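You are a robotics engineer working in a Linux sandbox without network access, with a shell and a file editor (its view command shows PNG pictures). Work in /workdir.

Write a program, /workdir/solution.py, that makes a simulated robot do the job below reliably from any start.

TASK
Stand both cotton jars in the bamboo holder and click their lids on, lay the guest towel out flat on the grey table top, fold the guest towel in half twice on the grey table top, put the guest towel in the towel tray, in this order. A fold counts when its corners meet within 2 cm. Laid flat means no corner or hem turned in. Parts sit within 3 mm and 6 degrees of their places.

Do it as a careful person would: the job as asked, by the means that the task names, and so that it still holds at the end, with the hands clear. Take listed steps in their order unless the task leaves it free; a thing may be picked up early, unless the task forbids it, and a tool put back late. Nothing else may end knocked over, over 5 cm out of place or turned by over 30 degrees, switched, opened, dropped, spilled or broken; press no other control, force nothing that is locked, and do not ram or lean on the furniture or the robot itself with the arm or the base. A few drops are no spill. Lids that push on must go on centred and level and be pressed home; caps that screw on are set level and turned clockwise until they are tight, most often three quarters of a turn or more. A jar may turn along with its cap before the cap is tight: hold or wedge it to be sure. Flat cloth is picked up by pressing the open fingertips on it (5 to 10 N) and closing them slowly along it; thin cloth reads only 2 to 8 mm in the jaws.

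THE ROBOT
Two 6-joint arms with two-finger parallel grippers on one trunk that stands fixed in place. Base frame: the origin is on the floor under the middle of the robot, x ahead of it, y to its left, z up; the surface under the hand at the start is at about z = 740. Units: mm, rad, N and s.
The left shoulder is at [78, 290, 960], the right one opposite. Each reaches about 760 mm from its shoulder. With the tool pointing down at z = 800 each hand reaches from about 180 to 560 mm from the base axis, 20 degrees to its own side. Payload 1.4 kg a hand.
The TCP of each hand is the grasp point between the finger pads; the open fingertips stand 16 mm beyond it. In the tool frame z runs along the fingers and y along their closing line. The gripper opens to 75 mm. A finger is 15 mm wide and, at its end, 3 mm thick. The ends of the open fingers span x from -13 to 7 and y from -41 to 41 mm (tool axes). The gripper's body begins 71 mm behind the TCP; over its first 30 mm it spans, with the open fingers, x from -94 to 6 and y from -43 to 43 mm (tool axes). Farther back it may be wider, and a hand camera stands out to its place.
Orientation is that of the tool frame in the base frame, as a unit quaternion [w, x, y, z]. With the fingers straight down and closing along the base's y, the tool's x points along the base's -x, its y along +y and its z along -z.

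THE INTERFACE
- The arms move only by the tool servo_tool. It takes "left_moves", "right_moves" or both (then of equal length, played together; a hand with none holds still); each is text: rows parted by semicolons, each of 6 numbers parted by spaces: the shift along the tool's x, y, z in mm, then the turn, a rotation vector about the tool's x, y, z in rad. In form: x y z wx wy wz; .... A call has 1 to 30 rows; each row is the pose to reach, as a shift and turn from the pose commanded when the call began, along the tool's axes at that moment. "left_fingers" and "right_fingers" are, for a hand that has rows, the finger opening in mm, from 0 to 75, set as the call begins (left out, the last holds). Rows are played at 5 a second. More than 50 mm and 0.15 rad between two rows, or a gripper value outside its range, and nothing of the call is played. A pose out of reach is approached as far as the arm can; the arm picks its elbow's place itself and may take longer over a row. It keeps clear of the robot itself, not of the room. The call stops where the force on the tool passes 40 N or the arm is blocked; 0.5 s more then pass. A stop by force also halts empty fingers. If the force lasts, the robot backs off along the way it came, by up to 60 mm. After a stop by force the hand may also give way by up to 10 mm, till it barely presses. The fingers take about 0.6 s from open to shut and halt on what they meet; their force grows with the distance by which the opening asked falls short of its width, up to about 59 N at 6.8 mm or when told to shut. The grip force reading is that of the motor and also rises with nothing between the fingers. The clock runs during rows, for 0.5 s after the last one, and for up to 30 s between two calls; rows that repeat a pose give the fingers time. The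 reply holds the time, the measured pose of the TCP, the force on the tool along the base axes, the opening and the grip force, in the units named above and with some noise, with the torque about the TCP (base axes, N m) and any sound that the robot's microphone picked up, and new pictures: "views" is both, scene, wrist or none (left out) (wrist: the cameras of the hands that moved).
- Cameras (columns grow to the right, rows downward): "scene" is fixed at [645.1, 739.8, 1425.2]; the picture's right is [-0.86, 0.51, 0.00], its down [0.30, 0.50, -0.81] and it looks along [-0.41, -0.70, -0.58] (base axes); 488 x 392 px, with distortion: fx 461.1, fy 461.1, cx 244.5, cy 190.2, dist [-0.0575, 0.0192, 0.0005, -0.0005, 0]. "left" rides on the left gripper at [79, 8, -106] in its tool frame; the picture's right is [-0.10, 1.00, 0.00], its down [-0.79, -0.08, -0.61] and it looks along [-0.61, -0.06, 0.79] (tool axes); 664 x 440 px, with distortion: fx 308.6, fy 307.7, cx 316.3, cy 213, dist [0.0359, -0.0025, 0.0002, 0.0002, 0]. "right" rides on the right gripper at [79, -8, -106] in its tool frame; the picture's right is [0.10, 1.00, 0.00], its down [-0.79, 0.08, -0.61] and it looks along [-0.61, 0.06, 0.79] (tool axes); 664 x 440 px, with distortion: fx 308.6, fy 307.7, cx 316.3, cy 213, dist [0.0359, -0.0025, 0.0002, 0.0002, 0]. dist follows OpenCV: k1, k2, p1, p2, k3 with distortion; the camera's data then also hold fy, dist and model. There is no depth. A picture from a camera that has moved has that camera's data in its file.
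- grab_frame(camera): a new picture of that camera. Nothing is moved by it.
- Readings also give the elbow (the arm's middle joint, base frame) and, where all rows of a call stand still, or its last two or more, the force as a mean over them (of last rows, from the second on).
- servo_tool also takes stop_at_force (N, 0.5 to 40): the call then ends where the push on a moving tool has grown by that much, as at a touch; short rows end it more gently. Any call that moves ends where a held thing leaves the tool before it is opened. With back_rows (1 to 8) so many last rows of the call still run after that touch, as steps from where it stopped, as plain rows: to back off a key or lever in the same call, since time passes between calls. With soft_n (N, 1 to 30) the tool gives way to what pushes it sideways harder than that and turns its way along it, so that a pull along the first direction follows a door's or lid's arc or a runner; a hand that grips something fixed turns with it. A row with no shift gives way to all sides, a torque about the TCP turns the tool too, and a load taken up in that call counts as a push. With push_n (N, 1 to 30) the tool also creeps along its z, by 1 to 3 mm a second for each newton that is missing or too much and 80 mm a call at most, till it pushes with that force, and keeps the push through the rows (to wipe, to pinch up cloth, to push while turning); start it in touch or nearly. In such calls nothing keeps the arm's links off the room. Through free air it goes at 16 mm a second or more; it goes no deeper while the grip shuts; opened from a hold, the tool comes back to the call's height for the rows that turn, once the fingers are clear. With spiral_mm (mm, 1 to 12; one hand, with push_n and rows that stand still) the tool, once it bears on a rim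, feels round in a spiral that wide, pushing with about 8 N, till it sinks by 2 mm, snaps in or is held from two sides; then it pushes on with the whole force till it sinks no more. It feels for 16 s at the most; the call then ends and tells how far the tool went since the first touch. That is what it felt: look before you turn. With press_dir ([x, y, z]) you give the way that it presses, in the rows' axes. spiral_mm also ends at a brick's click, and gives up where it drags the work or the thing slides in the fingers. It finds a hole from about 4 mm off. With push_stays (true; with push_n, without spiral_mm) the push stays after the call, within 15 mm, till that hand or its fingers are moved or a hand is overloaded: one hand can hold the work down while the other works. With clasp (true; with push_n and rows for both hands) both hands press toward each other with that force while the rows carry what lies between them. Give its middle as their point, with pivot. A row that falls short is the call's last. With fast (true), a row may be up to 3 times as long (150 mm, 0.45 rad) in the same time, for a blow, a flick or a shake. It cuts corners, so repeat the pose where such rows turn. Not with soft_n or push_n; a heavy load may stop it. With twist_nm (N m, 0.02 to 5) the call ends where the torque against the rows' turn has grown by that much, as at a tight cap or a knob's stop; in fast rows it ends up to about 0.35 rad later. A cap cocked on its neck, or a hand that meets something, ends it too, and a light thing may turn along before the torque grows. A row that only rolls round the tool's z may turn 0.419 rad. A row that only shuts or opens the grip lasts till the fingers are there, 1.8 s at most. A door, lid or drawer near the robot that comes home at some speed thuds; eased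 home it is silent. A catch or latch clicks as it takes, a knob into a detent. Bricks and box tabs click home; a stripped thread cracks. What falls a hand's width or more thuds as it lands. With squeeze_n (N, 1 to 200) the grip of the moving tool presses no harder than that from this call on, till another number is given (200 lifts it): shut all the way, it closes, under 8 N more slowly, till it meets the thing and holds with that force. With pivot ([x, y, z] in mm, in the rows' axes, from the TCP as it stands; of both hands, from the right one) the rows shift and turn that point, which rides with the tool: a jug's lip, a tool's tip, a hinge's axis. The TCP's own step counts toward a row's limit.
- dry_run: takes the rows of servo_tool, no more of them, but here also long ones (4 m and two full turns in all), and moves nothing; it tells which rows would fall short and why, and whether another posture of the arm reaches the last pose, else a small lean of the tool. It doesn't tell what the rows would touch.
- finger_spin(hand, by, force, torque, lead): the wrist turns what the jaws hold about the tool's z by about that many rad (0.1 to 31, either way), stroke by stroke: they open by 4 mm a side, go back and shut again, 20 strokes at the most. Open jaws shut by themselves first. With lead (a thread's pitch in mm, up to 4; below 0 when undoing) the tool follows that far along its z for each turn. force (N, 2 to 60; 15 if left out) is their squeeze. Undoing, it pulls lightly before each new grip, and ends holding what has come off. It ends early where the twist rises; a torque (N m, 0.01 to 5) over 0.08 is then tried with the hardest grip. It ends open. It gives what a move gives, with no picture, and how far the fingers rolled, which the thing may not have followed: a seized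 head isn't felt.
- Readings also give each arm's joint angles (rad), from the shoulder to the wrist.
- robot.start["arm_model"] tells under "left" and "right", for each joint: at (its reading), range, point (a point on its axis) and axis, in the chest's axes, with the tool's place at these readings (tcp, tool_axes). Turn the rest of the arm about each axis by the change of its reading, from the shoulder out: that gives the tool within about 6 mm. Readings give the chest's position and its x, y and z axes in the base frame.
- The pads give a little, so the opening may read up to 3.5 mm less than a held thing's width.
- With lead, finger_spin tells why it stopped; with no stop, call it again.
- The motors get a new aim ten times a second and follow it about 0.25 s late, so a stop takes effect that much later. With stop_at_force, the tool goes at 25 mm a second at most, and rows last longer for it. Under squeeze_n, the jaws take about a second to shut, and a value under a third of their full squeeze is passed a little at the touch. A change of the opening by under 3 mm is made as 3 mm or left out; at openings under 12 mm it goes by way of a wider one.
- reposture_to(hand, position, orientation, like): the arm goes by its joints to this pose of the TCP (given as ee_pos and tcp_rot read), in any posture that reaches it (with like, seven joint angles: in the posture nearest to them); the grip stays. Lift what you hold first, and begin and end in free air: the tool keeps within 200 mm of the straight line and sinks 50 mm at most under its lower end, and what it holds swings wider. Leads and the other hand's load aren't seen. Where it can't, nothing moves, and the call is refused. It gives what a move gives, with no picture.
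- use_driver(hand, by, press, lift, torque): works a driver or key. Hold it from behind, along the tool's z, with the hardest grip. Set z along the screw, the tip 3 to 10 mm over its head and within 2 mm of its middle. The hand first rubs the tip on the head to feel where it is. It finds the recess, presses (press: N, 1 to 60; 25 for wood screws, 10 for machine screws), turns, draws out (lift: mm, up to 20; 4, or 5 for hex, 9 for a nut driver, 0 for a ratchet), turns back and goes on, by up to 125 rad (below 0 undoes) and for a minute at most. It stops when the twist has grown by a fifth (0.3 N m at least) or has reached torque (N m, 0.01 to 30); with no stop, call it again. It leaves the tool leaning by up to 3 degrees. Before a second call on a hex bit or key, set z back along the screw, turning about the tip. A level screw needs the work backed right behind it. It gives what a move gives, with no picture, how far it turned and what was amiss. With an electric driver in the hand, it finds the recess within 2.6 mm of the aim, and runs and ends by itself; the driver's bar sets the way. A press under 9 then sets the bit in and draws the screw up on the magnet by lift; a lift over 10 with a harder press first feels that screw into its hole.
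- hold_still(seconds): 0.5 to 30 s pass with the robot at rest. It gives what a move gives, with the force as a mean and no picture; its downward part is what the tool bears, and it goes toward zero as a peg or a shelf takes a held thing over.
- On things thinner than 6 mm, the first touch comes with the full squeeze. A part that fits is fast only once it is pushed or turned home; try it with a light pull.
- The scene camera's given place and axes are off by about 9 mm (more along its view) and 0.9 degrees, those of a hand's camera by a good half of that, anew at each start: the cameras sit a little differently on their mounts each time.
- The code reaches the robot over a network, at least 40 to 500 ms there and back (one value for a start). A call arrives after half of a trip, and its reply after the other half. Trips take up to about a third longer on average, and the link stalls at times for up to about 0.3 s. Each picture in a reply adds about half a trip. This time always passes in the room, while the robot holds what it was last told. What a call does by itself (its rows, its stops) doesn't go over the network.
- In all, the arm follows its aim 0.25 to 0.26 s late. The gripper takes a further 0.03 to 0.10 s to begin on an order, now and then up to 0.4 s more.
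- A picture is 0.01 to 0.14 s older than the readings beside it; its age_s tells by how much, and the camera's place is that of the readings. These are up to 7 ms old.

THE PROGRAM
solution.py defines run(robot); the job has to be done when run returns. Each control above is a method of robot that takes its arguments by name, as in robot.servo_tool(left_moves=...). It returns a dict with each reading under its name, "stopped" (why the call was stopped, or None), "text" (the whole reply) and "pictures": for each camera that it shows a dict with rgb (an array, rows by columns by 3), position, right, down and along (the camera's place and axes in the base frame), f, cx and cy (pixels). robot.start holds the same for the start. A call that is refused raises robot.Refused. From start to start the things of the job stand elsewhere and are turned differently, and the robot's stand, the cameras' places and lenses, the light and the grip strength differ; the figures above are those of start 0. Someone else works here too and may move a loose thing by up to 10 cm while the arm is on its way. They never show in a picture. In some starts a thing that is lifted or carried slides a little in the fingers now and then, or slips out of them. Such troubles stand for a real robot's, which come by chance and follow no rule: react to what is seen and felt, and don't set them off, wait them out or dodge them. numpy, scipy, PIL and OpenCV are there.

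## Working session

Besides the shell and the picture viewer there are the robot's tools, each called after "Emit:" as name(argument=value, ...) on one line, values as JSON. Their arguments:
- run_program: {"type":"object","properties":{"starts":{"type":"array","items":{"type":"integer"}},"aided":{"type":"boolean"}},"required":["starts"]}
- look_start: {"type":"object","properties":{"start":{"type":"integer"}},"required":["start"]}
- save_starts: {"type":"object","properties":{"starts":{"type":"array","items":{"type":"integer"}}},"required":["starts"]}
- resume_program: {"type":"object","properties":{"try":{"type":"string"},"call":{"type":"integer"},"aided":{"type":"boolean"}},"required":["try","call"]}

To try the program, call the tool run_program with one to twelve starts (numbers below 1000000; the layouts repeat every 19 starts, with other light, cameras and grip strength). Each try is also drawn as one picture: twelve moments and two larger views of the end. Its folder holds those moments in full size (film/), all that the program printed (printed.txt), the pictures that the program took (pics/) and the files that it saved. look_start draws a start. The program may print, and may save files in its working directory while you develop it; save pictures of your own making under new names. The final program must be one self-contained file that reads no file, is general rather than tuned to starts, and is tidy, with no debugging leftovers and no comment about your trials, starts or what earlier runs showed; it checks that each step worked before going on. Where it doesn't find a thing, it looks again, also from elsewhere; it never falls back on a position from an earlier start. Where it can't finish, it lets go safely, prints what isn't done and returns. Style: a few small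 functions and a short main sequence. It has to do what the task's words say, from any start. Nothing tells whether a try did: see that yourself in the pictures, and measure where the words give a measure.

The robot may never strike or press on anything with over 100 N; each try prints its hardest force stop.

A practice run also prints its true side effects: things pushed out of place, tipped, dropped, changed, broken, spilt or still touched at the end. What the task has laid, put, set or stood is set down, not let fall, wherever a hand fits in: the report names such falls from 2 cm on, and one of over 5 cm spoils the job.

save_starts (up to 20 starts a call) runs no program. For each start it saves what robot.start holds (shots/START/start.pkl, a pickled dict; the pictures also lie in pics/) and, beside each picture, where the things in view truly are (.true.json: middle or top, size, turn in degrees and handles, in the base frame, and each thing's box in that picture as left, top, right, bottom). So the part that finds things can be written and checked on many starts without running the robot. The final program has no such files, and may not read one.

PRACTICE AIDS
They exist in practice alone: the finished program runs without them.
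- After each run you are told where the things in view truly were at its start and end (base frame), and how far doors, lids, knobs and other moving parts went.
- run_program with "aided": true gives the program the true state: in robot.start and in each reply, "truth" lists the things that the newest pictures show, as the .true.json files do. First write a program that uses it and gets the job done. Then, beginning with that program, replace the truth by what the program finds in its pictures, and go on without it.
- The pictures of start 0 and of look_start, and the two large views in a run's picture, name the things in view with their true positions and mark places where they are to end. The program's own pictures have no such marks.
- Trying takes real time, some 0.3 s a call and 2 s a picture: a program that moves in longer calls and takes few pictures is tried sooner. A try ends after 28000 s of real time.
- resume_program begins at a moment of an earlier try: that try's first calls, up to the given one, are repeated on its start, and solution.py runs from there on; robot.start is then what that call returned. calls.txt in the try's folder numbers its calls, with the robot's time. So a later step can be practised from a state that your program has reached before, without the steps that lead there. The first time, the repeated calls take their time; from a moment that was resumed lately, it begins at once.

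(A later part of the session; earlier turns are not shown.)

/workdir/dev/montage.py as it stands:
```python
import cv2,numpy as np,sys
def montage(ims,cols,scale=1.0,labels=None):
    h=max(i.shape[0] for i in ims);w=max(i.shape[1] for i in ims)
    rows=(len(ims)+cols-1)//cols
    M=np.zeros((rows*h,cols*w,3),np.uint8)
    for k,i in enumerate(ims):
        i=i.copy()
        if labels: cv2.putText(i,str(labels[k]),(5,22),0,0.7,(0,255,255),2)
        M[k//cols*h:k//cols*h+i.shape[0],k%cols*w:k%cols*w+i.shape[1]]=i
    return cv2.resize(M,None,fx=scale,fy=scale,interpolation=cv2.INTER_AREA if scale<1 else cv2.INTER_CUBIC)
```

```bash
cd /workdir; cat src/p4_scene.py; cat dev/e30.py dev/e34.py dev/logwrap.py dev/build.sh
```

```text
# ---------------------------------------------------------------- the things on the table

class Thing:
    """A thing of some kind; its pose has the origin in the middle of its foot. Its seat is its pocket's number."""

    def __init__(self, kind, pose):
        self.kind, self.pose, self.seat = kind, pose, None

    @property
    def place(self):
        return self.pose[:3, 3]


Sighting = namedtuple("Sighting", "arm joints thing fit")
SIGHTING_NOISE = np.array([0.4, 0.4, 0.4, 0.0015, 0.0015, 0.0015])


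def adjust(arms, sightings, rounds=8):
    """Fit the arms' errors and the things' places to all sightings; tell each sighting's misfit."""
    things = list(dict.fromkeys(s.thing for s in sightings))
    postures = {id(s.joints): (s.arm, s.joints, s.arm.load(s.joints)) for s in sightings}
    whiten = np.array([np.linalg.inv(np.linalg.cholesky(np.eye(6) + s.fit.gain * SIGHTING_NOISE**2 @ s.fit.gain.T))
                       for s in sightings])
    count = len(USUAL_ERRORS)
    scale = np.r_[ERROR_SPREAD, 100, 100, 1]
    columns = np.array([np.r_[count * arms.index(s.arm) + np.arange(count),
                              2 * count + 3 * things.index(s.thing) + np.arange(3)] for s in sightings])

    def slide(step):
        return nudge([step[0], step[1], 0, 0, 0, step[2]])

    def misfits(change):
        cameras = {key: inverse(arm.truly(joints, arm.errors + change[:count], load) @ arm.mount)
                   for key, (arm, joints, load) in postures.items()}
        moved = slide(change[count:])
        twists = [twist_of(inverse(s.fit.seen) @ cameras[id(s.joints)] @ s.thing.pose @ moved) for s in sightings]
        raw = [s.fit.gain @ twist - s.fit.offset for s, twist in zip(sightings, twists)]
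        return np.einsum("nij,nj->ni", whiten, raw)

    for _ in range(rounds):
        misfit = misfits(0 * scale)
        slopes = np.stack([(misfits(1e-4 * change) - misfit) / 1e-4 for change in np.diag(scale)], -1)
        weight = 1 / np.hypot(1, length(misfit) / max(4, 2 * np.median(length(misfit))))
        design = np.zeros((len(sightings), 6, 2 * count + 3 * len(things)))
        np.put_along_axis(design, columns[:, None].repeat(6, 1), slopes * weight[:, None, None], 2)
        design = design.reshape(-1, design.shape[2])
        drift = np.r_[np.ravel([(arm.errors - USUAL_ERRORS) / ERROR_SPREAD for arm in arms]), [0] * 3 * len(things)]
        step = -np.linalg.solve(design.T @ design + np.eye(len(drift)),
                                design.T @ (misfit * weight[:, None]).ravel() + drift)
        for arm, change in zip(arms, step[:2 * count].reshape(2, -1)):
            arm.errors = arm.errors + change * ERROR_SPREAD
        for thing, change in zip(things, step[2 * count:].reshape(-1, 3)):
            thing.pose = thing.pose @ slide(change * scale[count:] * [1, 1, len(KINDS[thing.kind].size) - 1])
    return length(misfits(0 * scale))


def convincing(found, shown=0.6, matched=0.6):
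    return found is not None and found.shown >= shown and found.matched >= matched


def first_sightings(views, kind):
    """Sightings of a thing that there is one of, each view on its own, before the arms are fitted."""
    finds = []
    for view in views:
        score, pose = spot([view], kind, view.arm.foot, 800)[0]
        found = fit(view, kind, pose, 10, ROUGHLY) if score > 0.45 else None
        if convincing(found):
            finds.append((view, pose, found))
    if not finds:
        return []
    middle = min((pose for _, pose, _ in finds), key=lambda p: sum(length(p - q)[:2].sum() for _, q, _ in finds))
    thing, sightings = Thing(kind, middle), []
    for view, pose, found in finds:
        if pose[:3, 0] @ middle[:3, 0] < 0:
            found = fit(view, kind, pose @ frame(rotation=about_z(np.pi)), 10, ROUGHLY)
        if found and length(pose[:2, 3] - middle[:2, 3]) < 130 and abs(pose[:3, 0] @ middle[:3, 0]) > 0.9:
            sightings.append(Sighting(view.arm, view.joints, thing, found))
    return sightings


# Where the hands look from at first: degrees inward, distance, height, degrees of tilt and of spin.
SURVEY = [(-70, 200, 985, -5, 0), (-30, 190, 975, -10, 0), (-15, 330, 1120, 35, 100), (0, 190, 975, -10, 0),
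          (10, 330, 990, 5, 0), (15, 300, 920, 10, 35), (25, 330, 1120, 35, -100), (38, 330, 1000, 5, 0),
          (48, 210, 975, -10, 0)]
NEEDED = {"table": 1, "holder": 1, "tray": 1, "lid": 2, "green jar": 1, "white jar": 1}


def hand_points(opening):
    """Points on the fingers, the gripper's body and the camera, in the tool's frame."""
    finger = np.vstack([FINGER, [[-20, 45, -12], [6, 62, -72], [-45, 55, -72]]]) - [0, (75 - opening) / 2, 0]
    finger = np.vstack([finger, (finger + np.roll(finger, 1, 0)) / 2])
    body = np.array(list(itertools.product((-94, -60, -27, 6), (-43, 0, 43), (-71, -105, -150))))
    camera = np.array(list(itertools.product((40, 65, 93), (-22, 22), (-96, -125))))
    return np.vstack([finger, finger * [1, -1, 1], body, camera])


class Scene:
    """What is known of the things on the table, and moves that keep clear of them."""

    def __init__(self, rig):
        self.rig, self.things, self.sightings, self.barred = rig, [], [], []

    def all(self, *kinds):
        return [thing for thing in self.things if thing.kind in kinds]

    def one(self, kind):
        return self.all(kind)[0]

    def inside_table(self, places):
        return -outside("table", carry(inverse(self.one("table").pose), np.insert(places[..., :2], 2, 0, -1)))

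    def stand_gap(self, points):
        """The least distance of some points from the robot's platform and from the feet of its arms."""
        gaps = [(abs(points - [50, 0, 828]) - [118, 437, 33]).max(1)]
        gaps += [np.maximum(length((points - arm.foot)[:, :2]) - 66, abs(points[:, 2] - 930) - 80) for arm in self.rig.arms]
        return np.min(gaps)

    def gap(self, points, ignore=()):
        """The least distance of some points from the things and from the robot's stand."""
        gaps = [self.stand_gap(points)]
        for thing in self.things:
            if thing.kind != "table" and thing not in ignore:
                local = carry(inverse(thing.pose), points)
                gaps.append(np.maximum(outside(thing.kind, local), local[:, 2] - KINDS[thing.kind].height).min())
        return min(gaps)

    def room(self, arm, pose, opening=None, ignore=()):
        """The least distance of a hand, and of what it holds, from anything.

        The robot keeps its own distance from its stand, and goes by its readings for that.
        """
        points = hand_points(arm.opening if opening is None else opening)
        as_read = self.stand_gap(carry(arm.built(pose), points)) - 2
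        if arm.held:
            points = np.vstack([points, carry(arm.held.pose, drum(JAR_RADIUS, (0, 20))[::4])])
        points = carry(pose, points)
        return min(as_read, self.gap(points, ignore), points[:, 2].min() - TABLE)

    def way(self, arm, goal, room=12):
        """The lowest way to a pose that has room, or else the one with most room: up, across and down."""
        start, best = arm.aim, (-np.inf, None)
        room = min(room, max(12, min(self.room(arm, start), self.room(arm, goal)) - 5))
        for level in np.arange(min(start[2, 3], goal[2, 3]), max(start[2, 3], goal[2, 3], 980) + 12, 12):
            across = [raised(start, level)] + arm.swing(raised(start, level), raised(goal, level))
            halves = [between(a, b, 0.5) for a, b in zip(across, across[1:])]
            least = min(min(self.room(arm, pose), 1000 * arm.slack(pose)) for pose in across[1:-1] + halves)
            if least >= room:
                return across + [goal]
            best = max(best, (least, across), key=by_first)
        return best[1] + [goal]

    def go(self, goals, room=12, **options):
        return self.rig.move({arm: self.way(arm, goal, room) for arm, goal in goals.items()}, **options)

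    def look(self, goals, room=40, **options):
        self.go(goals, room, rest=1, **options)
        return self.rig.views(*goals)

    def park(self, *arms):
        goals = {arm: arm.polar(-0.3, 240, 980) for arm in arms}
        goals = {arm: goal for arm, goal in goals.items() if length(arm.place - goal[:3, 3]) > 30}
        if goals:
            self.go(goals, room=40)

    def viewpoint(self, arm, place, distance, swerve=0.0):
        """The steepest pose from which a hand's camera sees a place well clear of the fingers."""
        ahead = arm.mount[:3, 3] + distance * np.array([-0.29, 0, 0.957])
        for tilt, closer in itertools.product(np.radians(np.arange(-15, 55, 5)), (1, 0.87)):
            rotation = aimed(arm.bearing(place) + swerve, tilt)
            pose = frame(place - rotation @ (ahead * [1, 1, closer]), rotation)
            if arm.slack(pose) > 0.06 and self.room(arm, pose, 75) > 25 and pose[2, 3] > TABLE + 125:
                return pose
        return None

    def sight(self, views, reach):
        """Fit each thing in each view, from where it is thought to be."""
        sightings = []
        for view, thing in itertools.product(views, [thing for thing in self.all(*NEEDED) if thing.seat is None]):
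            bare = view.without(self.all(*JARS)) if thing.kind == "holder" else view
            found = fit(bare, thing.kind, thing.pose, reach, ROUGHLY)
            if convincing(found, 0.45 if len(KINDS[thing.kind].size) == 1 else 0.05, 0.5):
                sightings.append(Sighting(view.arm, view.joints, thing, found))
        return sightings

    def discover(self, views, kind):
        """Add the things of a kind that are still missing and that the views bear out."""
        for score, pose in spot(views, kind, (350, 0), 720, count=5):
            thing = Thing(kind, pose)
            if len(self.all(kind)) == NEEDED[kind] or score < (0.2 if kind == "table" else 0.4):
                break
            if kind == "table" or (self.inside_table(thing.place) > 0 and self.gap(thing.place[None], self.all("towel")) > 10
                                   and any(convincing(fit(v, kind, pose, 6, ROUGHLY), 0.35) for v in views)):
                self.things.append(thing)

    def missing(self):
        return [kind for kind, count in NEEDED.items() if len(self.all(kind)) < count]

    def learn(self, views, reach):
        """Look for what is missing, and fit arms and things to the views anew."""
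        for kind in self.missing():
            self.discover(views, kind)
        self.sightings = self.sight(views, reach)
        adjust(self.rig.arms, self.sightings, 5)

    def least_seen(self, views):
        """The place on the table, within an arm's reach, of which the views show least."""
        grid = Grid((350, 0), 720, 20)
        seen = np.max([view.from_above(view.clear, grid, TABLE + 50)[1] for view in views], 0)
        near = np.min([length(grid.places - arm.foot[:2]) for arm in self.rig.arms], 0) < 700
        lack = cv2.blur(near * (self.inside_table(grid.places) > 20) * np.maximum(0, 0.6 - seen), (7, 7))
        return at_height(grid.places[np.unravel_index(lack.argmax(), lack.shape)], TABLE + 30)

    def survey(self):
        """Look round, find the things and fit the arms' errors to them, from coarse to fine."""
        arms, views = self.rig.arms, []
        for posts in zip(SURVEY[::-1], SURVEY):
            views += self.look({arm: arm.polar(np.radians(p[0]), p[1], p[2], *np.radians(p[3:]))
                                for arm, p in zip(arms, posts)})
        self.calibrate(views)
        grid = Grid((350, 0), 500, 10)
        heap = cv2.blur(evidence(views, "teal", grid, TABLE + 15), (17, 17)) - length(grid.places) / 2000
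        self.things.append(Thing("towel", frame(at_height(grid.places.reshape(-1, 2)[heap.argmax()], TABLE))))
        for _ in range(6):
            if not self.missing():
                return
            place = self.least_seen(views)
            arm = min(arms, key=lambda arm: arm.distance(place))
            pose = self.viewpoint(arm, place, 380)
            if pose is not None:
                self.park(self.rig.other(arm))
                views += self.look({arm: pose})
                self.learn(views, 5)
        if self.missing():
            raise Failed("found no " + " and no ".join(self.missing()))

    def calibrate(self, views):
        arms = self.rig.arms
        for arm in arms:
            pictures = [view.picture for view in views if view.arm is arm]
            arm.white = table_white(pictures)
            fit_mount(arm, pictures)
        rough = first_sightings(views, "holder") + first_sightings(views, "tray")
        if rough:
            adjust(arms, rough)
        self.discover(views, "table")
        if not self.things:
            raise Failed("found no table")
        for reach in (35, 15):
            adjust(arms, rough + self.sight(views, reach), 5)
        for reach in (8, 4):
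            self.learn(views, reach)

    def moved(self, thing, pose):
        """Note a thing's new pose, with what stands on it; the sightings made so far keep the old ones."""
        change = pose @ inverse(thing.pose)
        riders = [other for other in self.things if other.place[2] > thing.place[2] + 1
                  and outside(thing.kind, carry(inverse(thing.pose), other.place)) < 0]
        for one in [thing] + riders:
            before = copy.copy(one)
            self.sightings = [s._replace(thing=before) if s.thing is one else s for s in self.sightings]
            one.pose = change @ one.pose

    def measure(self, view, thing, shown=0.2):
        """A thing's pose as one view shows it, if it is about where it was."""
        bare = view.without(self.all(*JARS)) if thing.kind == "holder" else view
        found = fit(bare, thing.kind, thing.pose, 8)
        if not convincing(found, shown, {"white jar": 0.38, "green jar": 0.45}.get(thing.kind, 0.6)):
            return None
        pose = view.camera @ found.seen
        yaw = heading(pose[:, 0]) * (len(KINDS[thing.kind].size) - 1)
        return frame(at_height(pose[:2, 3], thing.place[2]), about_z(yaw))

    def refind(self, view, thing, near=None):
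        """Measure a thing anew, also if someone has moved it; tell how far off it was (None: not found)."""
        before = thing.place
        pose = self.measure(view, thing)
        if pose is None:
            others = [other.place for other in self.all(thing.kind) if other is not thing]
            for score, guess in spot([view], thing.kind, before if near is None else near, 150, before[2], count=2):
                if pose is None and score > 0.3 and all(length(guess[:2, 3] - p[:2]) > 25 for p in others):
                    if guess[:3, 0] @ thing.pose[:3, 0] < 0:
                        guess = guess @ frame(rotation=about_z(np.pi))
                    pose = self.measure(view, Thing(thing.kind, guess), 0.4)
        if pose is None:
            return None
        if length(twist_of(inverse(thing.pose) @ pose) * [1, 1, 1, 0, 0, 80 * (thing.kind == "holder")]) > 4:
            self.moved(thing, pose)
        self.sightings += self.sight([view], 5)
        adjust(self.rig.arms, self.sightings, 2)
        pose = self.measure(view, thing)
        thing.pose = thing.pose if pose is None else pose
        return length(thing.place - before)

    def search(self, thing, also=()):
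        """Look for a thing from above, where it was and at other places, from one side after the other."""
        for swerve, place in itertools.product((0, 0.7, -0.7), [thing.place, *also]):
            place = at_height(place, thing.place[2] + KINDS[thing.kind].height / 2)
            for arm in sorted(self.rig.arms, key=lambda arm: (arm.held is not None, arm.distance(place))):
                pose = self.viewpoint(arm, place, 360, swerve)
                if pose is not None:
                    self.park(self.rig.other(arm))
                    view = self.look({arm: pose})[0]
                    if self.refind(view, thing, place) is not None:
                        return view
                    break
        raise Failed("the %s is not to be found" % thing.kind)

def run(robot):
    global SCENE, BUDGET, AGAIN, SPINE_INSET
    BUDGET, AGAIN = 1750, 1250
    SPINE_INSET = variant([40, 70])
    rig = Rig(robot)
    SCENE = scene = Scene(rig)
    scene.survey()
    fill_holder(scene, JARS)
    fill_holder(scene, ("lid",))
    DBG("TOWEL")
    do_towel(scene)
    scene.park(*rig.arms)
def packet():
    box = np.array(BOX, float); T = true_towel()[0][:, :2].mean(0)
    k = length(box - T).argmin(); others = [j for j in np.argsort(length(box - box[k]))][1:3]
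    return box[k], unit(box[others[0]] - box[k]), unit(box[others[1]] - box[k])
class Done(Exception): pass
def see_towel(*a): raise Done
def run(robot):
    rig, scene = restore(RUN); globals().update(variant(VARIANTS)); scene.search = lambda t: None; arm = rig.arms[1]
    try: put_away(scene, *packet())
    except Done: pass
    scene.look({arm: scene.viewpoint(arm, scene.one('tray').place + [40, 0, 0], 260)}, room=60, fingers=75); snap('e', arm)
    DBG('TRAY', REL())
RUN, BOX = '052_start28', [[508.0, 37.0], [500.0, -177.0], [347.0, 43.0], [339.0, -171.0]]
V = lambda a, b, ws, F: dict(PACKET_PINCH=(a, b), PACKET_OPENINGS=ws, PACKET_FORCE=F)
VARIANTS = [V(55, 38, [75, 55, 35, 0], 20), V(50, 60, [58, 38, 0], 20), V(58, 60, [75, 55, 35, 0], 20)]


# ---------------------------------------------------------------- DEV ONLY
import pickle, time, traceback, os, glob
np.set_printoptions(precision=1, suppress=True, linewidth=200)
def _load(folder):
    L = pickle.load(open(folder + '/log.pkl', 'rb'))
    return L
def _pics(folder, r):
    r = dict(r)
    if r.get('pictures'):
        r['pictures'] = {k: dict(v, rgb=cv2.imread('%s/pics/%s' % (folder, v['file']))[..., ::-1].copy()) for k, v in r['pictures'].items()}
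    return r
class Logged:
    def __init__(s, robot, folder=None, upto=0):
        s.robot = robot; s.log = []; s.n = 0; s.folder = folder; s.old = _load(folder)[:upto + 1] if folder else []
        s.Refused = robot.Refused if robot else ValueError; s.t0 = time.time()
        s.start = _pics(folder, s.old[0][2]) if folder else robot.start
        s.keep('start', {}, s.start)
    def keep(s, name, k, r):
        r = dict(r); s.last = r
        if r.get('pictures'):
            if len(s.log) < len(s.old): r['pictures'] = s.old[len(s.log)][2]['pictures']
            else:
                r['pictures'] = {c: dict({a: b for a, b in p.items() if a != 'rgb'}, sum=int(p['rgb'][::7, ::7].sum())) for c, p in r['pictures'].items()}
        s.log.append((name, k, r))
    def __getattr__(s, name):
        def call(**k):
            if len(s.log) < len(s.old): r = _pics(s.folder, s.old[len(s.log)][2])
            elif s.robot is None: raise KeyboardInterrupt
            else: r = getattr(s.robot, name)(**k)
            s.keep(name, k, r); return r
        return call
    def save(s): pickle.dump(s.log, open('log.pkl', 'wb'))
_run = run
def run(robot):
    global LOG
    LOG = Logged(robot, *RESUME)
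    try: _run(LOG)
    except Exception as e: open('err.txt', 'w').write(traceback.format_exc()); print(repr(e)[:100], [f.name for f in traceback.extract_tb(e.__traceback__)][2:8])
    finally: LOG.save(); 'SCENE' in globals() and save_state(); print('calls', len(LOG.log), 'clock', LOG.last.get('clock'), 'real %.0f' % (time.time() - LOG.t0))
RESUME = ()
def DBG(*a):
    with open('dbg.txt', 'a') as f: print('[%d]' % (len(LOG.log) - 1), *['%.1f' % x if isinstance(x, float) else x for x in a], file=f)
def NEWS():
    r = LOG.last
    return {k: r[k] for k in r if k not in LOG.start and k not in ('truth',) and 'mean force' not in k and 'joints allow' not in k and 'so far' not in k} or ''
def true_towel():
    """the towel's own corners, in the program's frame"""
    seen = dict(SEEN)
    for _, _, r in LOG.log:
        for t in r.get('truth') or []: seen[t['name']] = t
    if 'guest towel' not in seen or 'towel tray' not in seen or 'bamboo holder' not in seen: return None
    A = np.array([seen[n]['centre'][:2] for n in ('bamboo holder', 'towel tray')]); B = np.array([SCENE.one(k).place[:2] for k in ('holder', 'tray')])
    R = about_z(heading(B[1] - B[0]) - heading(A[1] - A[0]))
    return (np.array(seen['guest towel']['own_corners']) - np.r_[A.mean(0), 0]) @ R.T + np.r_[B.mean(0), 0], seen['guest towel']['lies_open']
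def TRUE(*arms):
    t = true_towel()
    if t is None: return ''
    return ' '.join([str(t[0].round().astype(int).tolist()).replace(' ', ''), str(t[1])] + ['%s%s' % (a.name[0], str(fingertips(a.pose).round().astype(int).tolist()).replace(' ', '')) for a in arms])
def SHOW(views, cloth):
    g = cloth.grid; tot = 0; w = 1e-6
    for v in views:
        im = []
        for c in range(3):
            x, s = v.from_above(v.picture['rgb'][..., c] / v.arm.white[c], g, TABLE + 2); im.append(x)
        tot = tot + np.dstack(im) * s[..., None] ** 8; w = w + s[..., None] ** 8
    im = np.ascontiguousarray(np.clip(tot / w * 210, 0, 255).astype(np.uint8)[..., ::-1])
    for p, h in zip(cloth.outline, cloth.hidden): im[tuple(g.index(p).round().astype(int).clip(0, len(im) - 1)[::-1])] = (255, 0, 255) if h else (0, 0, 0)
    im = np.ascontiguousarray(im.swapaxes(0, 1)[::-1, ::-1])
    px = lambda p: (len(im) - 1 - g.index(p)[::-1]).round().astype(int).tolist()
    for c in cloth.corners:
        cv2.line(im, px(c.place), px(c.place + 45 * c.inward), (0, 255, 255), 1); cv2.putText(im, '%.1f' % c.flaw, px(c.place - 25 * c.inward), 0, 0.4, (0, 0, 0))
    t = true_towel()
    if t:
        for k, p in enumerate(t[0]): cv2.circle(im, px(p), 2, (0, 0, 255), -1); cv2.putText(im, str(k), px(p + 6), 0, 0.4, (0, 0, 255))
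    cv2.imwrite('top_%03d.png' % (len(LOG.log) - 1), im)
    DBG('seen', len(views), 'views', TRUE())
def variant(table):
    for k in range(1000):
        try: os.mkdir('/workdir/tmp/queue/%d' % k)
        except FileExistsError: continue
        print('variant', k, table[k % len(table)]); DBG('variant', table[k % len(table)]); return table[k % len(table)]
def restore(run):
    """scene as at the end of a logged run, from its saved state"""
    global SCENE
    st = pickle.load(open('/workdir/runs/%s/state.pkl' % run, 'rb'))
    rig = Rig(LOG); SCENE = Scene(rig)
    for a, d in zip(rig.arms, st['arms']): a.errors, a.mount, a.white = d
    for k, p, s in st['things']: t = Thing(k, p); t.seat = s; SCENE.things.append(t)
    global SEEN; SEEN = st['truth']
    return rig, SCENE
SEEN = {}
def save_state(path='state.pkl'):
    seen = dict(SEEN)
    for _, _, r in LOG.log:
        for t in r.get('truth') or []: seen[t['name']] = t
    pickle.dump(dict(arms=[(a.errors, a.mount, a.white) for a in SCENE.rig.arms], things=[(t.kind, t.pose, t.seat) for t in SCENE.things], truth=seen), open(path, 'wb'))
def SNAP(tag, *arms):
    r = LOG.grab_frame(camera='scene')
    p = r['pictures']['scene']
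    cv2.imwrite('snap_%03d_%s.png' % (len(LOG.log) - 1, tag), p['rgb'][..., ::-1])
    DBG(tag, TRUE(*arms))
def REL(away=None):
    t = true_towel()
    if t is None: return ''
    T = t[0]; o = T[np.argmin(T[:, 2])]
    d = lambda a, b: int(round(length((T[a] - T[b])[:2])))
    return 'REL %s short %d %d long %d %d diag %d %d open %.2f' % (str([[int(round(v)) for v in (p - [o[0], o[1], 740])] for p in T]).replace(' ', ''), d(0, 1), d(2, 3), d(1, 2), d(0, 3), d(0, 2), d(1, 3), t[1])
def HANG():
    t = true_towel()
    if t is None: return ''
    T = t[0]; top = np.argsort(-T[:, 2])[:2]
    return 'lengths %s' % [int(length(T[k] - T[k ^ 1])) for k in sorted(top, key=lambda k: -T[k, 1])]
class TimeUp(Exception): pass
BUDGET, AGAIN = 1e9, 0
def LIMIT():
    if time.time() - LOG.t0 > BUDGET: raise TimeUp
def ENOUGH():
    DBG('SUCCESS'); return time.time() - LOG.t0 > AGAIN
def CLOSE(box, onward, away): pass
def snap(tag, arm):
    if not SNAPS: return
    r = LOG.grab_frame(camera=arm.name)
    cv2.imwrite('snap_%03d_%s.png' % (len(LOG.log), tag), r['pictures'][arm.name]['rgb'][..., ::-1])
SNAPS = True
def view_from(scene, place, direction, distance=250):
    best = None
    for arm in scene.rig.arms:
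        for swerve in np.radians(np.arange(-105, 106, 15)):
            pose = scene.viewpoint(arm, place, distance, swerve)
            if pose is not None:
                off = unit((pose @ arm.mount)[:3, 3] - place)
                score = off @ unit(at_height(direction, 1.6))
                if best is None or score > best[0]: best = score, arm, pose, off
    if best is None: return None
    _, arm, pose, off = best
    scene.park(scene.rig.other(arm))
    v = scene.look({arm: pose}, room=60, fingers=75)[0]
    DBG('CLOSE', arm.name, 'place', place, 'dir', 100 * direction, 'off', 100 * off, 'cam', twist_of(v.camera).round(5).tolist(), TRUE())
    return v
def CLOSE(box, onward, away):
    if box is None: return
    end = int(onward @ (box[1] - box[0]) > 0)
    view_from(SCENE, at_height(box[end], TABLE + 12), unit(unit(box[end] - box[1 - end]) + 0.6 * unit(box[end] - box[end + 2])))
#!/bin/bash
# usage: build.sh main.py [resume folder] [calls]
cd /workdir; cat src/p[1-6]_*.py $1 dev/logwrap.py > solution.py
if [ -n "$2" ]; then python3 -c "import sys;sys.path.insert(0,'dev');import lg;lg.link('/workdir/runs/$2')"; echo "RESUME = ('/workdir/runs/$2', $3)" >> solution.py; fi
python3 -c "import solution"
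```

```bash
cd /workdir; ls -d runs/05[3-9]* runs/06*; for r in runs/05[3-9]* runs/06*; do echo "== $r"; grep -E "variant|lifted|hanging|down|TRAY|REL" $r/dbg.txt | cut -c1-170; done | head -150
```

```text
runs/053_start28
runs/054_start28
runs/055_start28
runs/056_start28
runs/057_start28
runs/058_start28
runs/059_start28
runs/060_start28
runs/061_start28
runs/062_start28
runs/063_start28
runs/064_start28
runs/065_start28
runs/066_start28
runs/067_start28
== runs/053_start28
[0] variant {'a': 52, 'b': 60, 'ws': [75, 55, 35, 0], 'F': 9, 'way': [(125, 215), (120, 160), (55, 115), (-10, 60), (-55, 25)]}
[0] before REL [[0,0,3],[-2,-4,8],[1,-7,14],[4,-2,19]] short 4 6 long 4 4 diag 7 6 open 0.27
[8] lifted right tilt 0 op 16.8 [[479,-126,743],[482,-130,751],[485,-138,755],[490,-138,770]] 0.2 r[445,-120,771]
[8] grasped True 16.8 REL [[0,0,3],[3,-4,11],[6,-12,15],[11,-12,30]] short 5 5 long 9 16 diag 13 11 open 0.20
[10] hanging 16.8 REL [[0,0,187],[2,-5,196],[4,-13,199],[8,-14,214]] short 5 4 long 8 16 diag 14 11 open 0.10
[13] down 15.6 REL [[0,0,8],[26,-1,9],[34,6,11],[30,9,26]] short 26 5 long 11 31 diag 35 11 open 0.20
[19] TRAY REL [[0,0,9],[48,-17,9],[71,-2,9],[64,1,16]] short 51 8 long 27 64 diag 71 24 open 0.25
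== runs/054_start28
[0] variant {'a': 52, 'b': 60, 'ws': [75, 55, 35, 0], 'F': 9, 'way': [(125, 215), (120, 160), (55, 115), (-10, 70), (-55, 48)]}
[0] before REL [[0,0,3],[-2,-4,8],[1,-7,14],[4,-2,19]] short 4 6 long 4 4 diag 7 6 open 0.27
[9] lifted right tilt 0 op 16.8 [[475,-127,743],[478,-132,748],[480,-140,753],[486,-139,766]] 0.19 r[443,-122,768]
[9] grasped True 16.8 REL [[0,0,3],[3,-5,8],[5,-13,13],[11,-12,26]] short 6 6 long 8 16 diag 14 11 open 0.19
[10] hanging 16.8 REL [[0,0,184],[1,-5,192],[2,-15,197],[7,-16,210]] short 5 5 long 10 17 diag 15 13 open 0.10
[12] down 16.0 REL [[0,0,16],[6,-2,27],[14,1,35],[11,8,47]] short 6 8 long 9 14 diag 14 11 open 0.19
[18] TRAY REL [[0,0,9],[23,-11,9],[35,-7,12],[36,-5,26]] short 25 2 long 13 36 diag 36 14 open 0.23
== runs/055_start28
[0] variant {'a': 52, 'b': 60, 'ws': [75, 55, 35, 0], 'F': 9, 'way': [(125, 215), (120, 160), (55, 115), (-10, 70), (-55, 55)], 'roll': 0.6, 'then': [(0, -25)]}
[0] before REL [[0,0,3],[-2,-4,8],[1,-7,14],[4,-2,19]] short 4 6 long 4 4 diag 7 6 open 0.27
[8] lifted right tilt 0 op 18.4 [[483,-125,755],[483,-130,758],[484,-139,760],[486,-143,773]] 0.21 r[443,-122,771]
[8] grasped True 18.4 REL [[0,0,15],[0,-5,18],[1,-14,20],[3,-18,33]] short 5 4 long 9 18 diag 14 13 open 0.21
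[9] hanging 18.0 REL [[0,0,201],[0,-5,203],[1,-15,204],[1,-21,217]] short 5 6 long 10 21 diag 15 16 open 0.11
[13] down 16.0 REL [[0,0,16],[2,0,22],[9,1,31],[3,4,45]] short 2 7 long 7 5 diag 9 4 open 0.20
[19] TRAY REL [[0,0,9],[-1,-4,15],[0,0,21],[-4,6,23]] short 4 7 long 4 7 diag 0 10 open 0.25
== runs/056_start28
[0] variant {'a': 52, 'b': 60, 'ws': [75, 55, 35, 0], 'F': 9, 'way': [(125, 215), (120, 160), (55, 115), (-10, 70), (-70, 50)], 'then': [(25, -28)]}
[0] before REL [[0,0,3],[-2,-4,8],[1,-7,14],[4,-2,19]] short 4 6 long 4 4 diag 7 6 open 0.27
[9] lifted right tilt 0 op 18.0 [[481,-125,756],[481,-129,757],[483,-140,760],[486,-140,772]] 0.2 r[442,-123,769]
[9] grasped True 18.0 REL [[0,0,16],[0,-4,17],[2,-15,20],[5,-15,32]] short 4 3 long 11 16 diag 15 12 open 0.20
[10] hanging 17.6 REL [[0,0,200],[0,-3,200],[1,-15,202],[3,-17,214]] short 3 3 long 12 17 diag 15 14 open 0.11
[13] down 16.8 REL [[0,0,10],[3,2,13],[13,3,16],[17,6,29]] short 4 5 long 10 18 diag 13 15 open 0.20
[19] TRAY REL [[0,0,9],[38,-3,9],[39,5,14],[41,8,19]] short 38 4 long 8 42 diag 39 11 open 0.25
== runs/057_start28
[0] variant {'back': 10, 'inset': 10, 'F': 10, 'rest': 2}
== runs/058_start28
[13] lifted right tilt 0 op 16.0 [[489,-127,745],[488,-132,753],[489,-140,756],[487,-147,768]] 0.18 r[440,-118,771]
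[14] hanging 16.0 REL [[0,0,188],[-1,-5,196],[0,-13,198],[-4,-23,209]] short 5 11 long 8 23 diag 13 18 open 0.11
[17] down 15.6 REL [[0,0,13],[-2,1,21],[2,3,26],[-7,13,44]] short 2 13 long 4 15 diag 4 13 open 0.19 
[19] TRAY
[21] box [[348.0, -358.0], [574.0, -354.0], [351.0, -514.0], [577.0, -511.0]] [226.  156.4] fill 0.89 REL [[0,0,9],[2,1,15],[4,5,20],[-6,19,21]] short 2 17 long 4 20 diag
[34] lifted right tilt 0 op 14.0 [[529,-371,766],[529,-375,778],[536,-375,773],[527,-364,829]] 0.23 r[521,-414,770]
[35] hanging 14.0 REL [[0,0,207],[-1,-3,219],[6,-3,215],[-9,12,267]] short 3 21 long 7 15 diag 7 17 open 0.08
[37] down 13.6 REL [[0,0,33],[-8,-4,43],[-1,-5,46],[-74,-1,70]] short 9 73 long 7 74 diag 5 66 open 0.22 
[39] TRAY
[41] box [[329.0, -341.0], [554.0, -363.0], [314.0, -499.0], [539.0, -521.0]] [225.9 158. ] fill 0.89 REL [[0,0,9],[9,1,13],[20,-1,14],[5,13,25]] short 9 21 long 11 14 di
[54] lifted right tilt 0 op 14.4 [[495,-375,770],[501,-375,772],[507,-377,768],[495,-362,826]] 0.22 r[491,-413,772]
[55] hanging 14.4 REL [[-12,1,211],[-6,2,213],[0,0,209],[-11,15,266]] short 6 19 long 6 14 diag 12 14 open 0.09
[57] down 14.0 REL [[0,0,34],[-3,0,44],[7,0,40],[-65,0,68]] short 3 72 long 10 65 diag 7 62 open 0.21 
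[59] TRAY
[61] box [[356.0, -318.0], [574.0, -373.0], [316.0, -482.0], [534.0, -536.0]] [224.6 168.3] fill 0.83 REL [[0,0,10],[1,-1,16],[11,-7,14],[-53,27,67]] short 1 72 long 12 5
[74] lifted right tilt 0 op 12.8 [[516,-382,763],[517,-385,774],[523,-389,766],[479,-397,805]] 0.23 r[502,-417,772]
[75] hanging 12.8 REL [[0,0,204],[0,-3,215],[6,-7,207],[-39,-14,245]] short 3 46 long 7 41 diag 9 41 open 0.09
[77] down 12.0 REL [[0,0,28],[-6,-3,39],[3,-5,37],[-53,-20,45]] short 7 58 long 9 57 diag 6 50 open 0.22 
[79] TRAY
[81] box [[326.0, -350.0], [540.0, -376.0], [307.0, -502.0], [522.0, -528.0]] [216.  153.1] fill 0.93 REL [[0,0,9],[8,-3,10],[20,-6,9],[-26,2,55]] short 9 47 long 12 26 d
== runs/059_start28
[0] variant {'PACKET_PINCH': (55, 38), 'PACKET_OPENINGS': [75, 55, 35, 0], 'CLOTH_SQUEEZE': 40}
[9] lifted right tilt 0 op 12.4 [[483,-136,743],[483,-135,748],[491,-130,753],[491,-129,764]] 0.22 r[463,-120,769]
[10] hanging 12.0 REL [[0,0,160],[-21,7,181],[-14,8,189],[-13,5,199]] short 22 3 long 7 14 diag 16 8 open 0.13
[13] down 11.2 REL [[-98,38,9],[0,0,8],[1,17,25],[0,18,33]] short 105 1 long 17 100 diag 101 18 open 0.21 
[15] TRAY
[19] TRAY REL [[0,0,9],[107,-36,9],[158,-53,9],[151,-39,15]] short 113 16 long 54 156 diag 166 44 open 0.24
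== runs/060_start28
[0] variant {'PACKET_PINCH': (50, 60), 'PACKET_OPENINGS': [58, 38, 0], 'CLOTH_SQUEEZE': 10}
[7] lifted right tilt 0 op 15.6 [[486,-159,748],[488,-140,753],[492,-145,757],[484,-153,771]] 0.24 r[444,-127,770]
[8] hanging 15.6 REL [[0,0,5],[15,124,198],[18,118,201],[8,108,212]] short 125 14 long 7 108 diag 119 17 open 0.18
[11] down 9.6 REL [[0,0,3],[67,-83,18],[84,-92,27],[75,-87,40]] short 107 10 long 19 115 diag 125 9 open 0.28 
[13] TRAY
[16] TRAY REL [[0,0,4],[55,-78,9],[84,-94,9],[108,-101,12]] short 95 25 long 34 148 diag 127 58 open 0.31
== runs/061_start28
[0] variant {'PACKET_PINCH': (50, 38), 'PACKET_OPENINGS': [58, 38, 0], 'CLOTH_SQUEEZE': 10}
[7] lifted right tilt 0 op 15.2 [[486,-164,743],[486,-167,749],[490,-153,754],[491,-149,760]] 0.25 r[465,-127,769]
[8] hanging 14.8 REL [[0,0,7],[-1,-3,13],[19,115,179],[19,106,191]] short 3 9 long 120 108 diag 116 111 open 0.20
[11] down 10.4 REL [[19,30,6],[0,0,3],[55,-119,14],[49,-120,28]] short 36 6 long 132 153 diag 154 130 open 0.34 
[13] TRAY
[16] TRAY REL [[20,30,6],[0,0,3],[69,-138,9],[80,-154,24]] short 36 19 long 155 194 diag 175 174 open 0.37
== runs/062_start28
[0] variant {'PACKET_PINCH': (58, 60), 'PACKET_OPENINGS': [75, 55, 35, 0], 'CLOTH_SQUEEZE': 10}
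[8] lifted right tilt 0 op 25.2 [[489,-133,743],[489,-138,746],[491,-142,751],[492,-139,763]] 0.22 r[444,-116,771]
[11] TRAY REL [[0,0,3],[-3,-6,8],[0,-8,14],[1,-3,20]] short 7 5 long 4 3 diag 8 5 open 0.27
== runs/063_start28
[0] variant {'a': 100, 'b': 75, 'ws': [75, 55, 35, 0], 'F': 10, 'way': [(0, 130), (0, 32)]}
[9] lifted right tilt 0 op 14.0 [[483,-161,743],[479,-160,749],[481,-162,754],[485,-156,757]] 0.23 r[428,-75,769]
[9] grasped True 14.0 REL [[0,0,3],[-4,1,9],[-2,-1,14],[2,5,17]] short 4 7 long 3 5 diag 2 7 open 0.23
[10] hanging 14.0 REL [[0,0,7],[-54,1,72],[-55,-4,81],[-47,0,88]] short 54 9 long 5 47 diag 55 7 open 0.19
[13] down 11.2 REL [[175,191,10],[0,0,9],[-13,11,11],[-4,3,15]] short 259 12 long 17 260 diag 260 5 open 0.26
[19] TRAY REL [[0,0,7],[-189,-182,9],[-203,-172,13],[-194,-189,15]] short 262 19 long 17 271 diag 266 9 open 0.28
== runs/064_start28
[0] variant {'a': 55, 'b': 75, 'ws': [75, 55, 35, 0], 'F': 10, 'way': [(70, 185), (65, 130), (0, 60), (0, 32)]}
[9] lifted right tilt 0 op 15.2 [[451,-169,743],[455,-171,752],[460,-174,755],[464,-165,761]] 0.21 r[425,-120,770]
[9] grasped True 15.2 REL [[0,0,3],[4,-2,12],[9,-5,15],[13,4,21]] short 4 10 long 6 14 diag 10 11 open 0.21
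[10] hanging 15.2 REL [[0,0,106],[11,3,114],[15,-1,121],[19,7,127]] short 11 9 long 6 20 diag 15 9 open 0.13
[13] down 12.8 REL [[0,0,14],[7,3,18],[13,-1,22],[5,0,31]] short 8 8 long 7 5 diag 13 4 open 0.19
[19] TRAY REL [[0,0,9],[8,10,10],[14,7,13],[9,15,19]] short 13 9 long 7 17 diag 16 5 open 0.22
== runs/065_start28
[0] variant {'PACKET_PINCH': (55, 38), 'PACKET_OPENINGS': [75, 55, 35, 0], 'PACKET_FORCE': 20}
[8] lifted right tilt 0 op 13.2 [[479,-168,746],[484,-133,750],[490,-131,756],[492,-130,765]] 0.23 r[465,-119,771]
[9] hanging 12.4 REL [[0,0,3],[76,102,181],[83,99,191],[82,94,197]] short 127 5 long 8 124 diag 129 10 open 0.16
[12] down 12.0 REL [[-85,40,9],[0,0,8],[1,20,25],[2,18,32]] short 94 2 long 20 90 diag 88 18 open 0.21 
[14] TRAY
[18] TRAY REL [[0,0,9],[97,-42,9],[148,-51,13],[147,-43,24]] short 105 8 long 52 153 diag 156 50 open 0.25
== runs/066_start28
[0] variant {'PACKET_PINCH': (50, 60), 'PACKET_OPENINGS': [58, 38, 0], 'PACKET_FORCE': 20}
[7] lifted right tilt 0 op 10.4 [[484,-170,746],[483,-173,752],[490,-149,753],[489,-145,764]] 0.24 r[445,-125,773]
[8] hanging 10.4 REL [[0,0,7],[-1,-3,12],[30,116,191],[24,107,208]] short 3 11 long 123 109 diag 120 113 open 0.20
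[11] down 8.0 REL [[0,0,3],[-25,-25,3],[40,-140,11],[34,-139,36]] short 35 6 long 133 143 diag 146 129 open 0.34 
[13] TRAY
[16] TRAY REL [[0,0,3],[-25,-25,3],[71,-160,9],[62,-153,16]] short 35 11 long 166 165 diag 175 155 open 0.38
== runs/067_start28
[0] variant {'PACKET_PINCH': (58, 60), 'PACKET_OPENINGS': [75, 55, 35, 0], 'PACKET_FORCE': 20}
[9] lifted right tilt 0 op 17.2 [[484,-140,743],[484,-144,748],[485,-146,753],[486,-142,763]] 0.21 r[442,-116,767]
[10] hanging 16.8 REL [[0,0,173],[-1,-6,180],[0,-10,187],[-1,-12,204]] short 6 2 long 4 12 diag 10 6 open 0.11
[13] down 14.0 REL [[0,0,14],[-2,2,21],[-6,4,32],[-19,9,47]] short 3 14 long 4 21 diag 7 18 open 0.20 
[15] TRAY
[18] TRAY REL [[0,0,9],[41,-20,11],[43,-12,25],[35,-2,37]] short 46 13 long 8 35 diag 45 19 open 0.24
```

```bash
cd /workdir; cat dev/e31.py dev/e35.py; cat dev/snaps.py; grep -A8 "^\[[0-9]*\] box" runs/052_start28/dbg.txt | cut -c1-200 | tail -32
```

```text
def packet():
    """open corner, inward, across from the logged box and the truth"""
    box = np.array(BOX, float); T = true_towel()[0][:, :2].mean(0)
    k = length(box - T).argmin(); others = [j for j in np.argsort(length(box - box[k]))][1:3]
    return box[k], unit(box[others[1]] - box[k]), unit(box[others[0]] - box[k])
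def top_pinch(scene, arm, centre, inward, V):
    sides = sorted((left_of(inward), -left_of(inward)), key=lambda side: -side @ toward(arm.bearing(centre)))
    for tilt, side in itertools.product(CLOTH_TILTS[:12], sides):
        ws = V['ws']
        poses = [tips_at(at_height(centre + V.get('pin', 0) * (ws[0] - max(w, 20)) / 2 * inward, TABLE + 9), aimed(heading(side), tilt)) for w in ws]
        grip = Grip(abs(tilt), poses, ws, V['F'], heading(side), tilt, None, None, inward, None)
        if fits(scene, arm, grip): yield grip
def run(robot):
    rig, scene = restore(RUN); V = variant(VARIANTS); arm = rig.arms[1]; tray = scene.one('tray')
    corner, inward, across = packet()
    DBG('before', REL())
    centre = corner + V['a'] * inward + V['b'] * across
    best = None
    for grip in itertools.islice(top_pinch(scene, arm, centre, inward, V), 4):
        for lie in (tray.pose[:2, 1], -tray.pose[:2, 1]):
            turned = grip._replace(yaw=grip.yaw + heading(lie) - heading(inward))
            aside = left_of(lie) * (left_of(inward) @ across) * (V['b'] - 75)
            W = np.array(V['way']); places = np.c_[tray.place[:2] + aside + W[:, :1] * lie, TABLE + W[:, 1]]
            poses = [carrying(scene, arm, place, turned) for place in places[::2]]
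            if all(p is not None for p in poses):
                c = grip.cost + np.arccos(-poses[-1][2, 2]) + 2 * slant(grip, poses[-1])
                if best is None or c < best[0]: best = c, grip, turned, places
    _, grip, turned, places = best
    scene.park(rig.other(arm))
    ok = grasp(scene, {arm: grip}); DBG('grasped', ok, arm.opening, REL())
    bring(scene, {arm: [at_height(centre + ahead * inward, TABLE + h) for ahead, h in ((40, 100), (60, places[0][2] - TABLE))]}, {arm: grip}, step=18)
    DBG('hanging', arm.opening, REL())
    rig.move({arm: arm.swing(arm.aim, carrying(scene, arm, places[0], turned))}, step=22, rest=4)
    bring(scene, {arm: places[1:]}, {arm: turned}, step=15)
    lie = unit(places[0] - places[-1])[:2]; lie = unit(lie)
    if V.get('roll'):
        rig.move({arm: [tips_at(fingertips(arm.aim), turn(at_height(V['roll'] * left_of(lie), 0)) @ arm.aim[:3, :3])]}, step=10)
    if V.get('then'):
        rig.move({arm: [shifted(arm.aim, at_height(a * lie, h)) for a, h in V['then']]}, step=8)
    DBG('down', arm.opening, REL()); SNAP('d', arm)
    release(scene, arm, opening=V.get('rel', 70))
    scene.look({arm: scene.viewpoint(arm, tray.place, 300)}, room=60, fingers=75); snap('e', arm)
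    DBG('TRAY', REL()); print(arm.opening, REL())
RUN, BOX = '052_start28', [[508.0, 37.0], [500.0, -177.0], [347.0, 43.0], [339.0, -171.0]]
BASE = dict(a=52, b=60, ws=[75, 55, 35, 0], F=9, way=[(125, 215), (120, 160), (55, 115), (-10, 60), (-55, 25)])
W = [(125, 215), (120, 160), (55, 115), (-10, 70)]
VARIANTS = [dict(BASE, way=W + [(-55, 48)]), dict(BASE, way=W + [(-55, 55)], roll=0.6, then=[(0, -25)]), dict(BASE, way=W + [(-70, 50)], then=[(25, -28)])]
def packet():
    box = np.array(BOX, float); T = true_towel()[0][:, :2].mean(0)
    k = length(box - T).argmin(); others = [j for j in np.argsort(length(box - box[k]))][1:3]
    return box[k], unit(box[others[0]] - box[k]), unit(box[others[1]] - box[k])
def run(robot):
    rig, scene = restore(RUN); V = variant(VARIANTS); arm = rig.arms[1]; tray = scene.one('tray')
    corner, across, inward = packet(); centre = corner + V['a'] * inward + V['b'] * across
    found = None
    for spin, lie in itertools.product((0, np.pi), (tray.pose[:2, 1], -tray.pose[:2, 1])):
        pinch = tips_at(at_height(centre, TABLE + 9), aimed(heading(inward) + spin))
        grip = Grip(0, [pinch] * len(V['ws']), V['ws'], V['F'], heading(inward) + spin, 0)
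        way = [tips_at(at_height(tray.place[:2] + (ahead + V['a'] - 107) * lie, TABLE + h), aimed(heading(lie) + spin)) for ahead, h in V['way']]
        if fits(scene, arm, grip) and all(possible(scene, arm, p) for p in way): found = found or (grip, way)
    grip, way = found
    scene.park(rig.other(arm))
    ok = grasp(scene, {arm: grip}); DBG('grasped', ok, arm.opening, REL())
    rig.move({arm: [tips_at(at_height(centre + V['way'][0][0] * inward, TABLE + V['way'][0][1]), grip.poses[0][:3, :3])]}, step=15, rest=2)
    DBG('hanging', arm.opening, REL()); SNAP('h', arm)
    rig.move({arm: arm.swing(arm.aim, way[0])}, step=22, rest=4)
    rig.move({arm: way[1:]}, step=12)
    DBG('down', arm.opening, REL()); SNAP('d', arm)
    release(scene, arm, opening=75)
    scene.look({arm: scene.viewpoint(arm, tray.place, 280)}, room=60, fingers=75); snap('e', arm)
    DBG('TRAY', REL())
RUN, BOX = '052_start28', [[508.0, 37.0], [500.0, -177.0], [347.0, 43.0], [339.0, -171.0]]
BASE = dict(a=100, b=75, ws=[75, 55, 35, 0], F=10, way=[(0, 130), (0, 32)])
VARIANTS = [BASE, dict(BASE, a=55, way=[(70, 185), (65, 130), (0, 60), (0, 32)])]
import sys,glob,cv2;sys.path.insert(0,'/workdir/dev')
from montage import montage
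cols,sc=int(sys.argv[1]),float(sys.argv[2]);ims=[];lab=[]
x0,y0,x1,y1=map(int,sys.argv[3].split(','))
for a in sys.argv[4:]:
    run,_,sel=a.partition('=')
    for d in sorted(glob.glob('/workdir/runs/'+run)):
        F=sorted(glob.glob(d+'/snap_*.png'))
        for f in (eval('F[%s]'%sel) if sel else F):
            ims.append(cv2.imread(f)[y0:y1,x0:x1]);lab.append(f.split('snap_')[-1][:-4])
cv2.imwrite('/workdir/tmp/v.png',montage(ims,cols,sc,lab))
[137] lifted left tilt 14 op 4.8 [[490,-276,746],[488,-280,757],[487,114,773],[463,131,751]] 0.49 l[413,93,765]
[138] stage 4.8 [[483,-161,746],[480,-164,757],[504,89,987],[458,136,937]] 0.34 l[427,94,971]
--
[146] box [[508.0, 37.0], [500.0, -177.0], [347.0, 43.0], [339.0, -171.0]] [214.2 161.3] fill 0.94 REL [[0,0,3],[-2,-4,8],[1,-7,14],[4,-2,19]] short 4 6 long 4 4 diag 7 6 open 0.27
[149] CLOSE right place [ 500.2 -177.   752. ] dir [ 48.2 -87.6] off [  0.2 -20.5  97.9] cam [497.69979, -226.8121, 995.93012, 0.14347, -2.97325, -0.87612] [[486,-165,743],[484,-169,748],[487,-172,754
[153] aim right [5.  6.2] corner [508.1  37. ]
[155]   pressed [1.3] [-4.7 -3.1 12. ]
[156]   step 49 [2.  3.9 1.4] [-3.6 -3.   8.1]
[157]   step 36 [2.3 5.2 1.1] [-4.7 -3.4  8.6]
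[158]   step 23 [2.8 5.2 0.8] [-4.8 -3.4  9.1]
[159]   step 0 [3.  1.1 0.4] [2.2 6.8 6.7]
[160] lifted right tilt 32 op 9.6 [[486,-165,743],[485,-169,748],[486,-172,754],[492,-165,760]] 0.24 r[432,-8,770]
--
[167] box [[298.0, -368.0], [518.0, -347.0], [312.0, -521.0], [532.0, -501.0]] [221.5 153.9] fill 0.91 REL [[0,0,10],[-14,13,12],[-22,15,16],[-2,-2,19]] short 19 26 long 8 3 diag 27 19 open 0.26
[167] SUCCESS
[167] station 12.1 [445. -55.] 0.0
[169] seen 2 views [[329,-510,750],[315,-497,752],[307,-494,756],[327,-512,759]] 0.26
[169] ROUND 0 share 0.28 hem False
[175] lifted right tilt 6 op 8.0 [[341,-514,750],[323,-501,751],[316,-500,755],[342,-518,758]] 0.24 r[511,-471,765]
[178] trailed 5.6 [[447,-184,749],[422,-186,743],[420,-192,743],[401,-259,743]] 0.18 r[411,-269,782]
[180] seen 1 views [[447,-184,750],[422,-186,743],[420,-192,743],[401,-259,743]] 0.18
[183] released [[446,-178,748],[420,-186,743],[420,-192,743],[401,-254,743]] 0.19
--
[251] box [[501.0, 144.0], [501.0, -302.0], [342.0, 144.0], [342.0, -301.0]] [445.9 159.8] fill 0.85 REL [[-1,-407,9],[-2,-409,21],[6,-13,14],[0,0,3]] short 2 14 long 396 407 diag 394 409 open 0.52
[251] station 12.1 [445. -55.] 0.0
[253] seen 2 views [[493,-278,749],[492,-280,761],[501,115,754],[495,129,743]] 0.52
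[253] ROUND 0 share 0.52 hem False
[259] lifted right tilt 0 op 4.4 [[474,-290,748],[457,-290,749],[491,111,754],[484,125,743]] 0.48 r[378,-271,764]
[261] trailed 4.0 [[288,-186,743],[447,-222,743],[434,106,771],[470,101,743]] 0.46 r[410,-271,779]
[263] seen 1 views [[288,-186,743],[447,-222,743],[433,106,771],[470,101,743]] 0.46
[268] lifted left tilt 0 op 6.0 [[288,-187,743],[447,-222,743],[437,86,798],[445,84,743]] 0.44 l[455,78,764]
[272] taut 396.9 [6.0, 4.0] [[229,-190,927],[278,-208,1007],[222,154,1078],[248,142,1031]] 0.23 l[241,139,1056] r[231,-258,1052]
```

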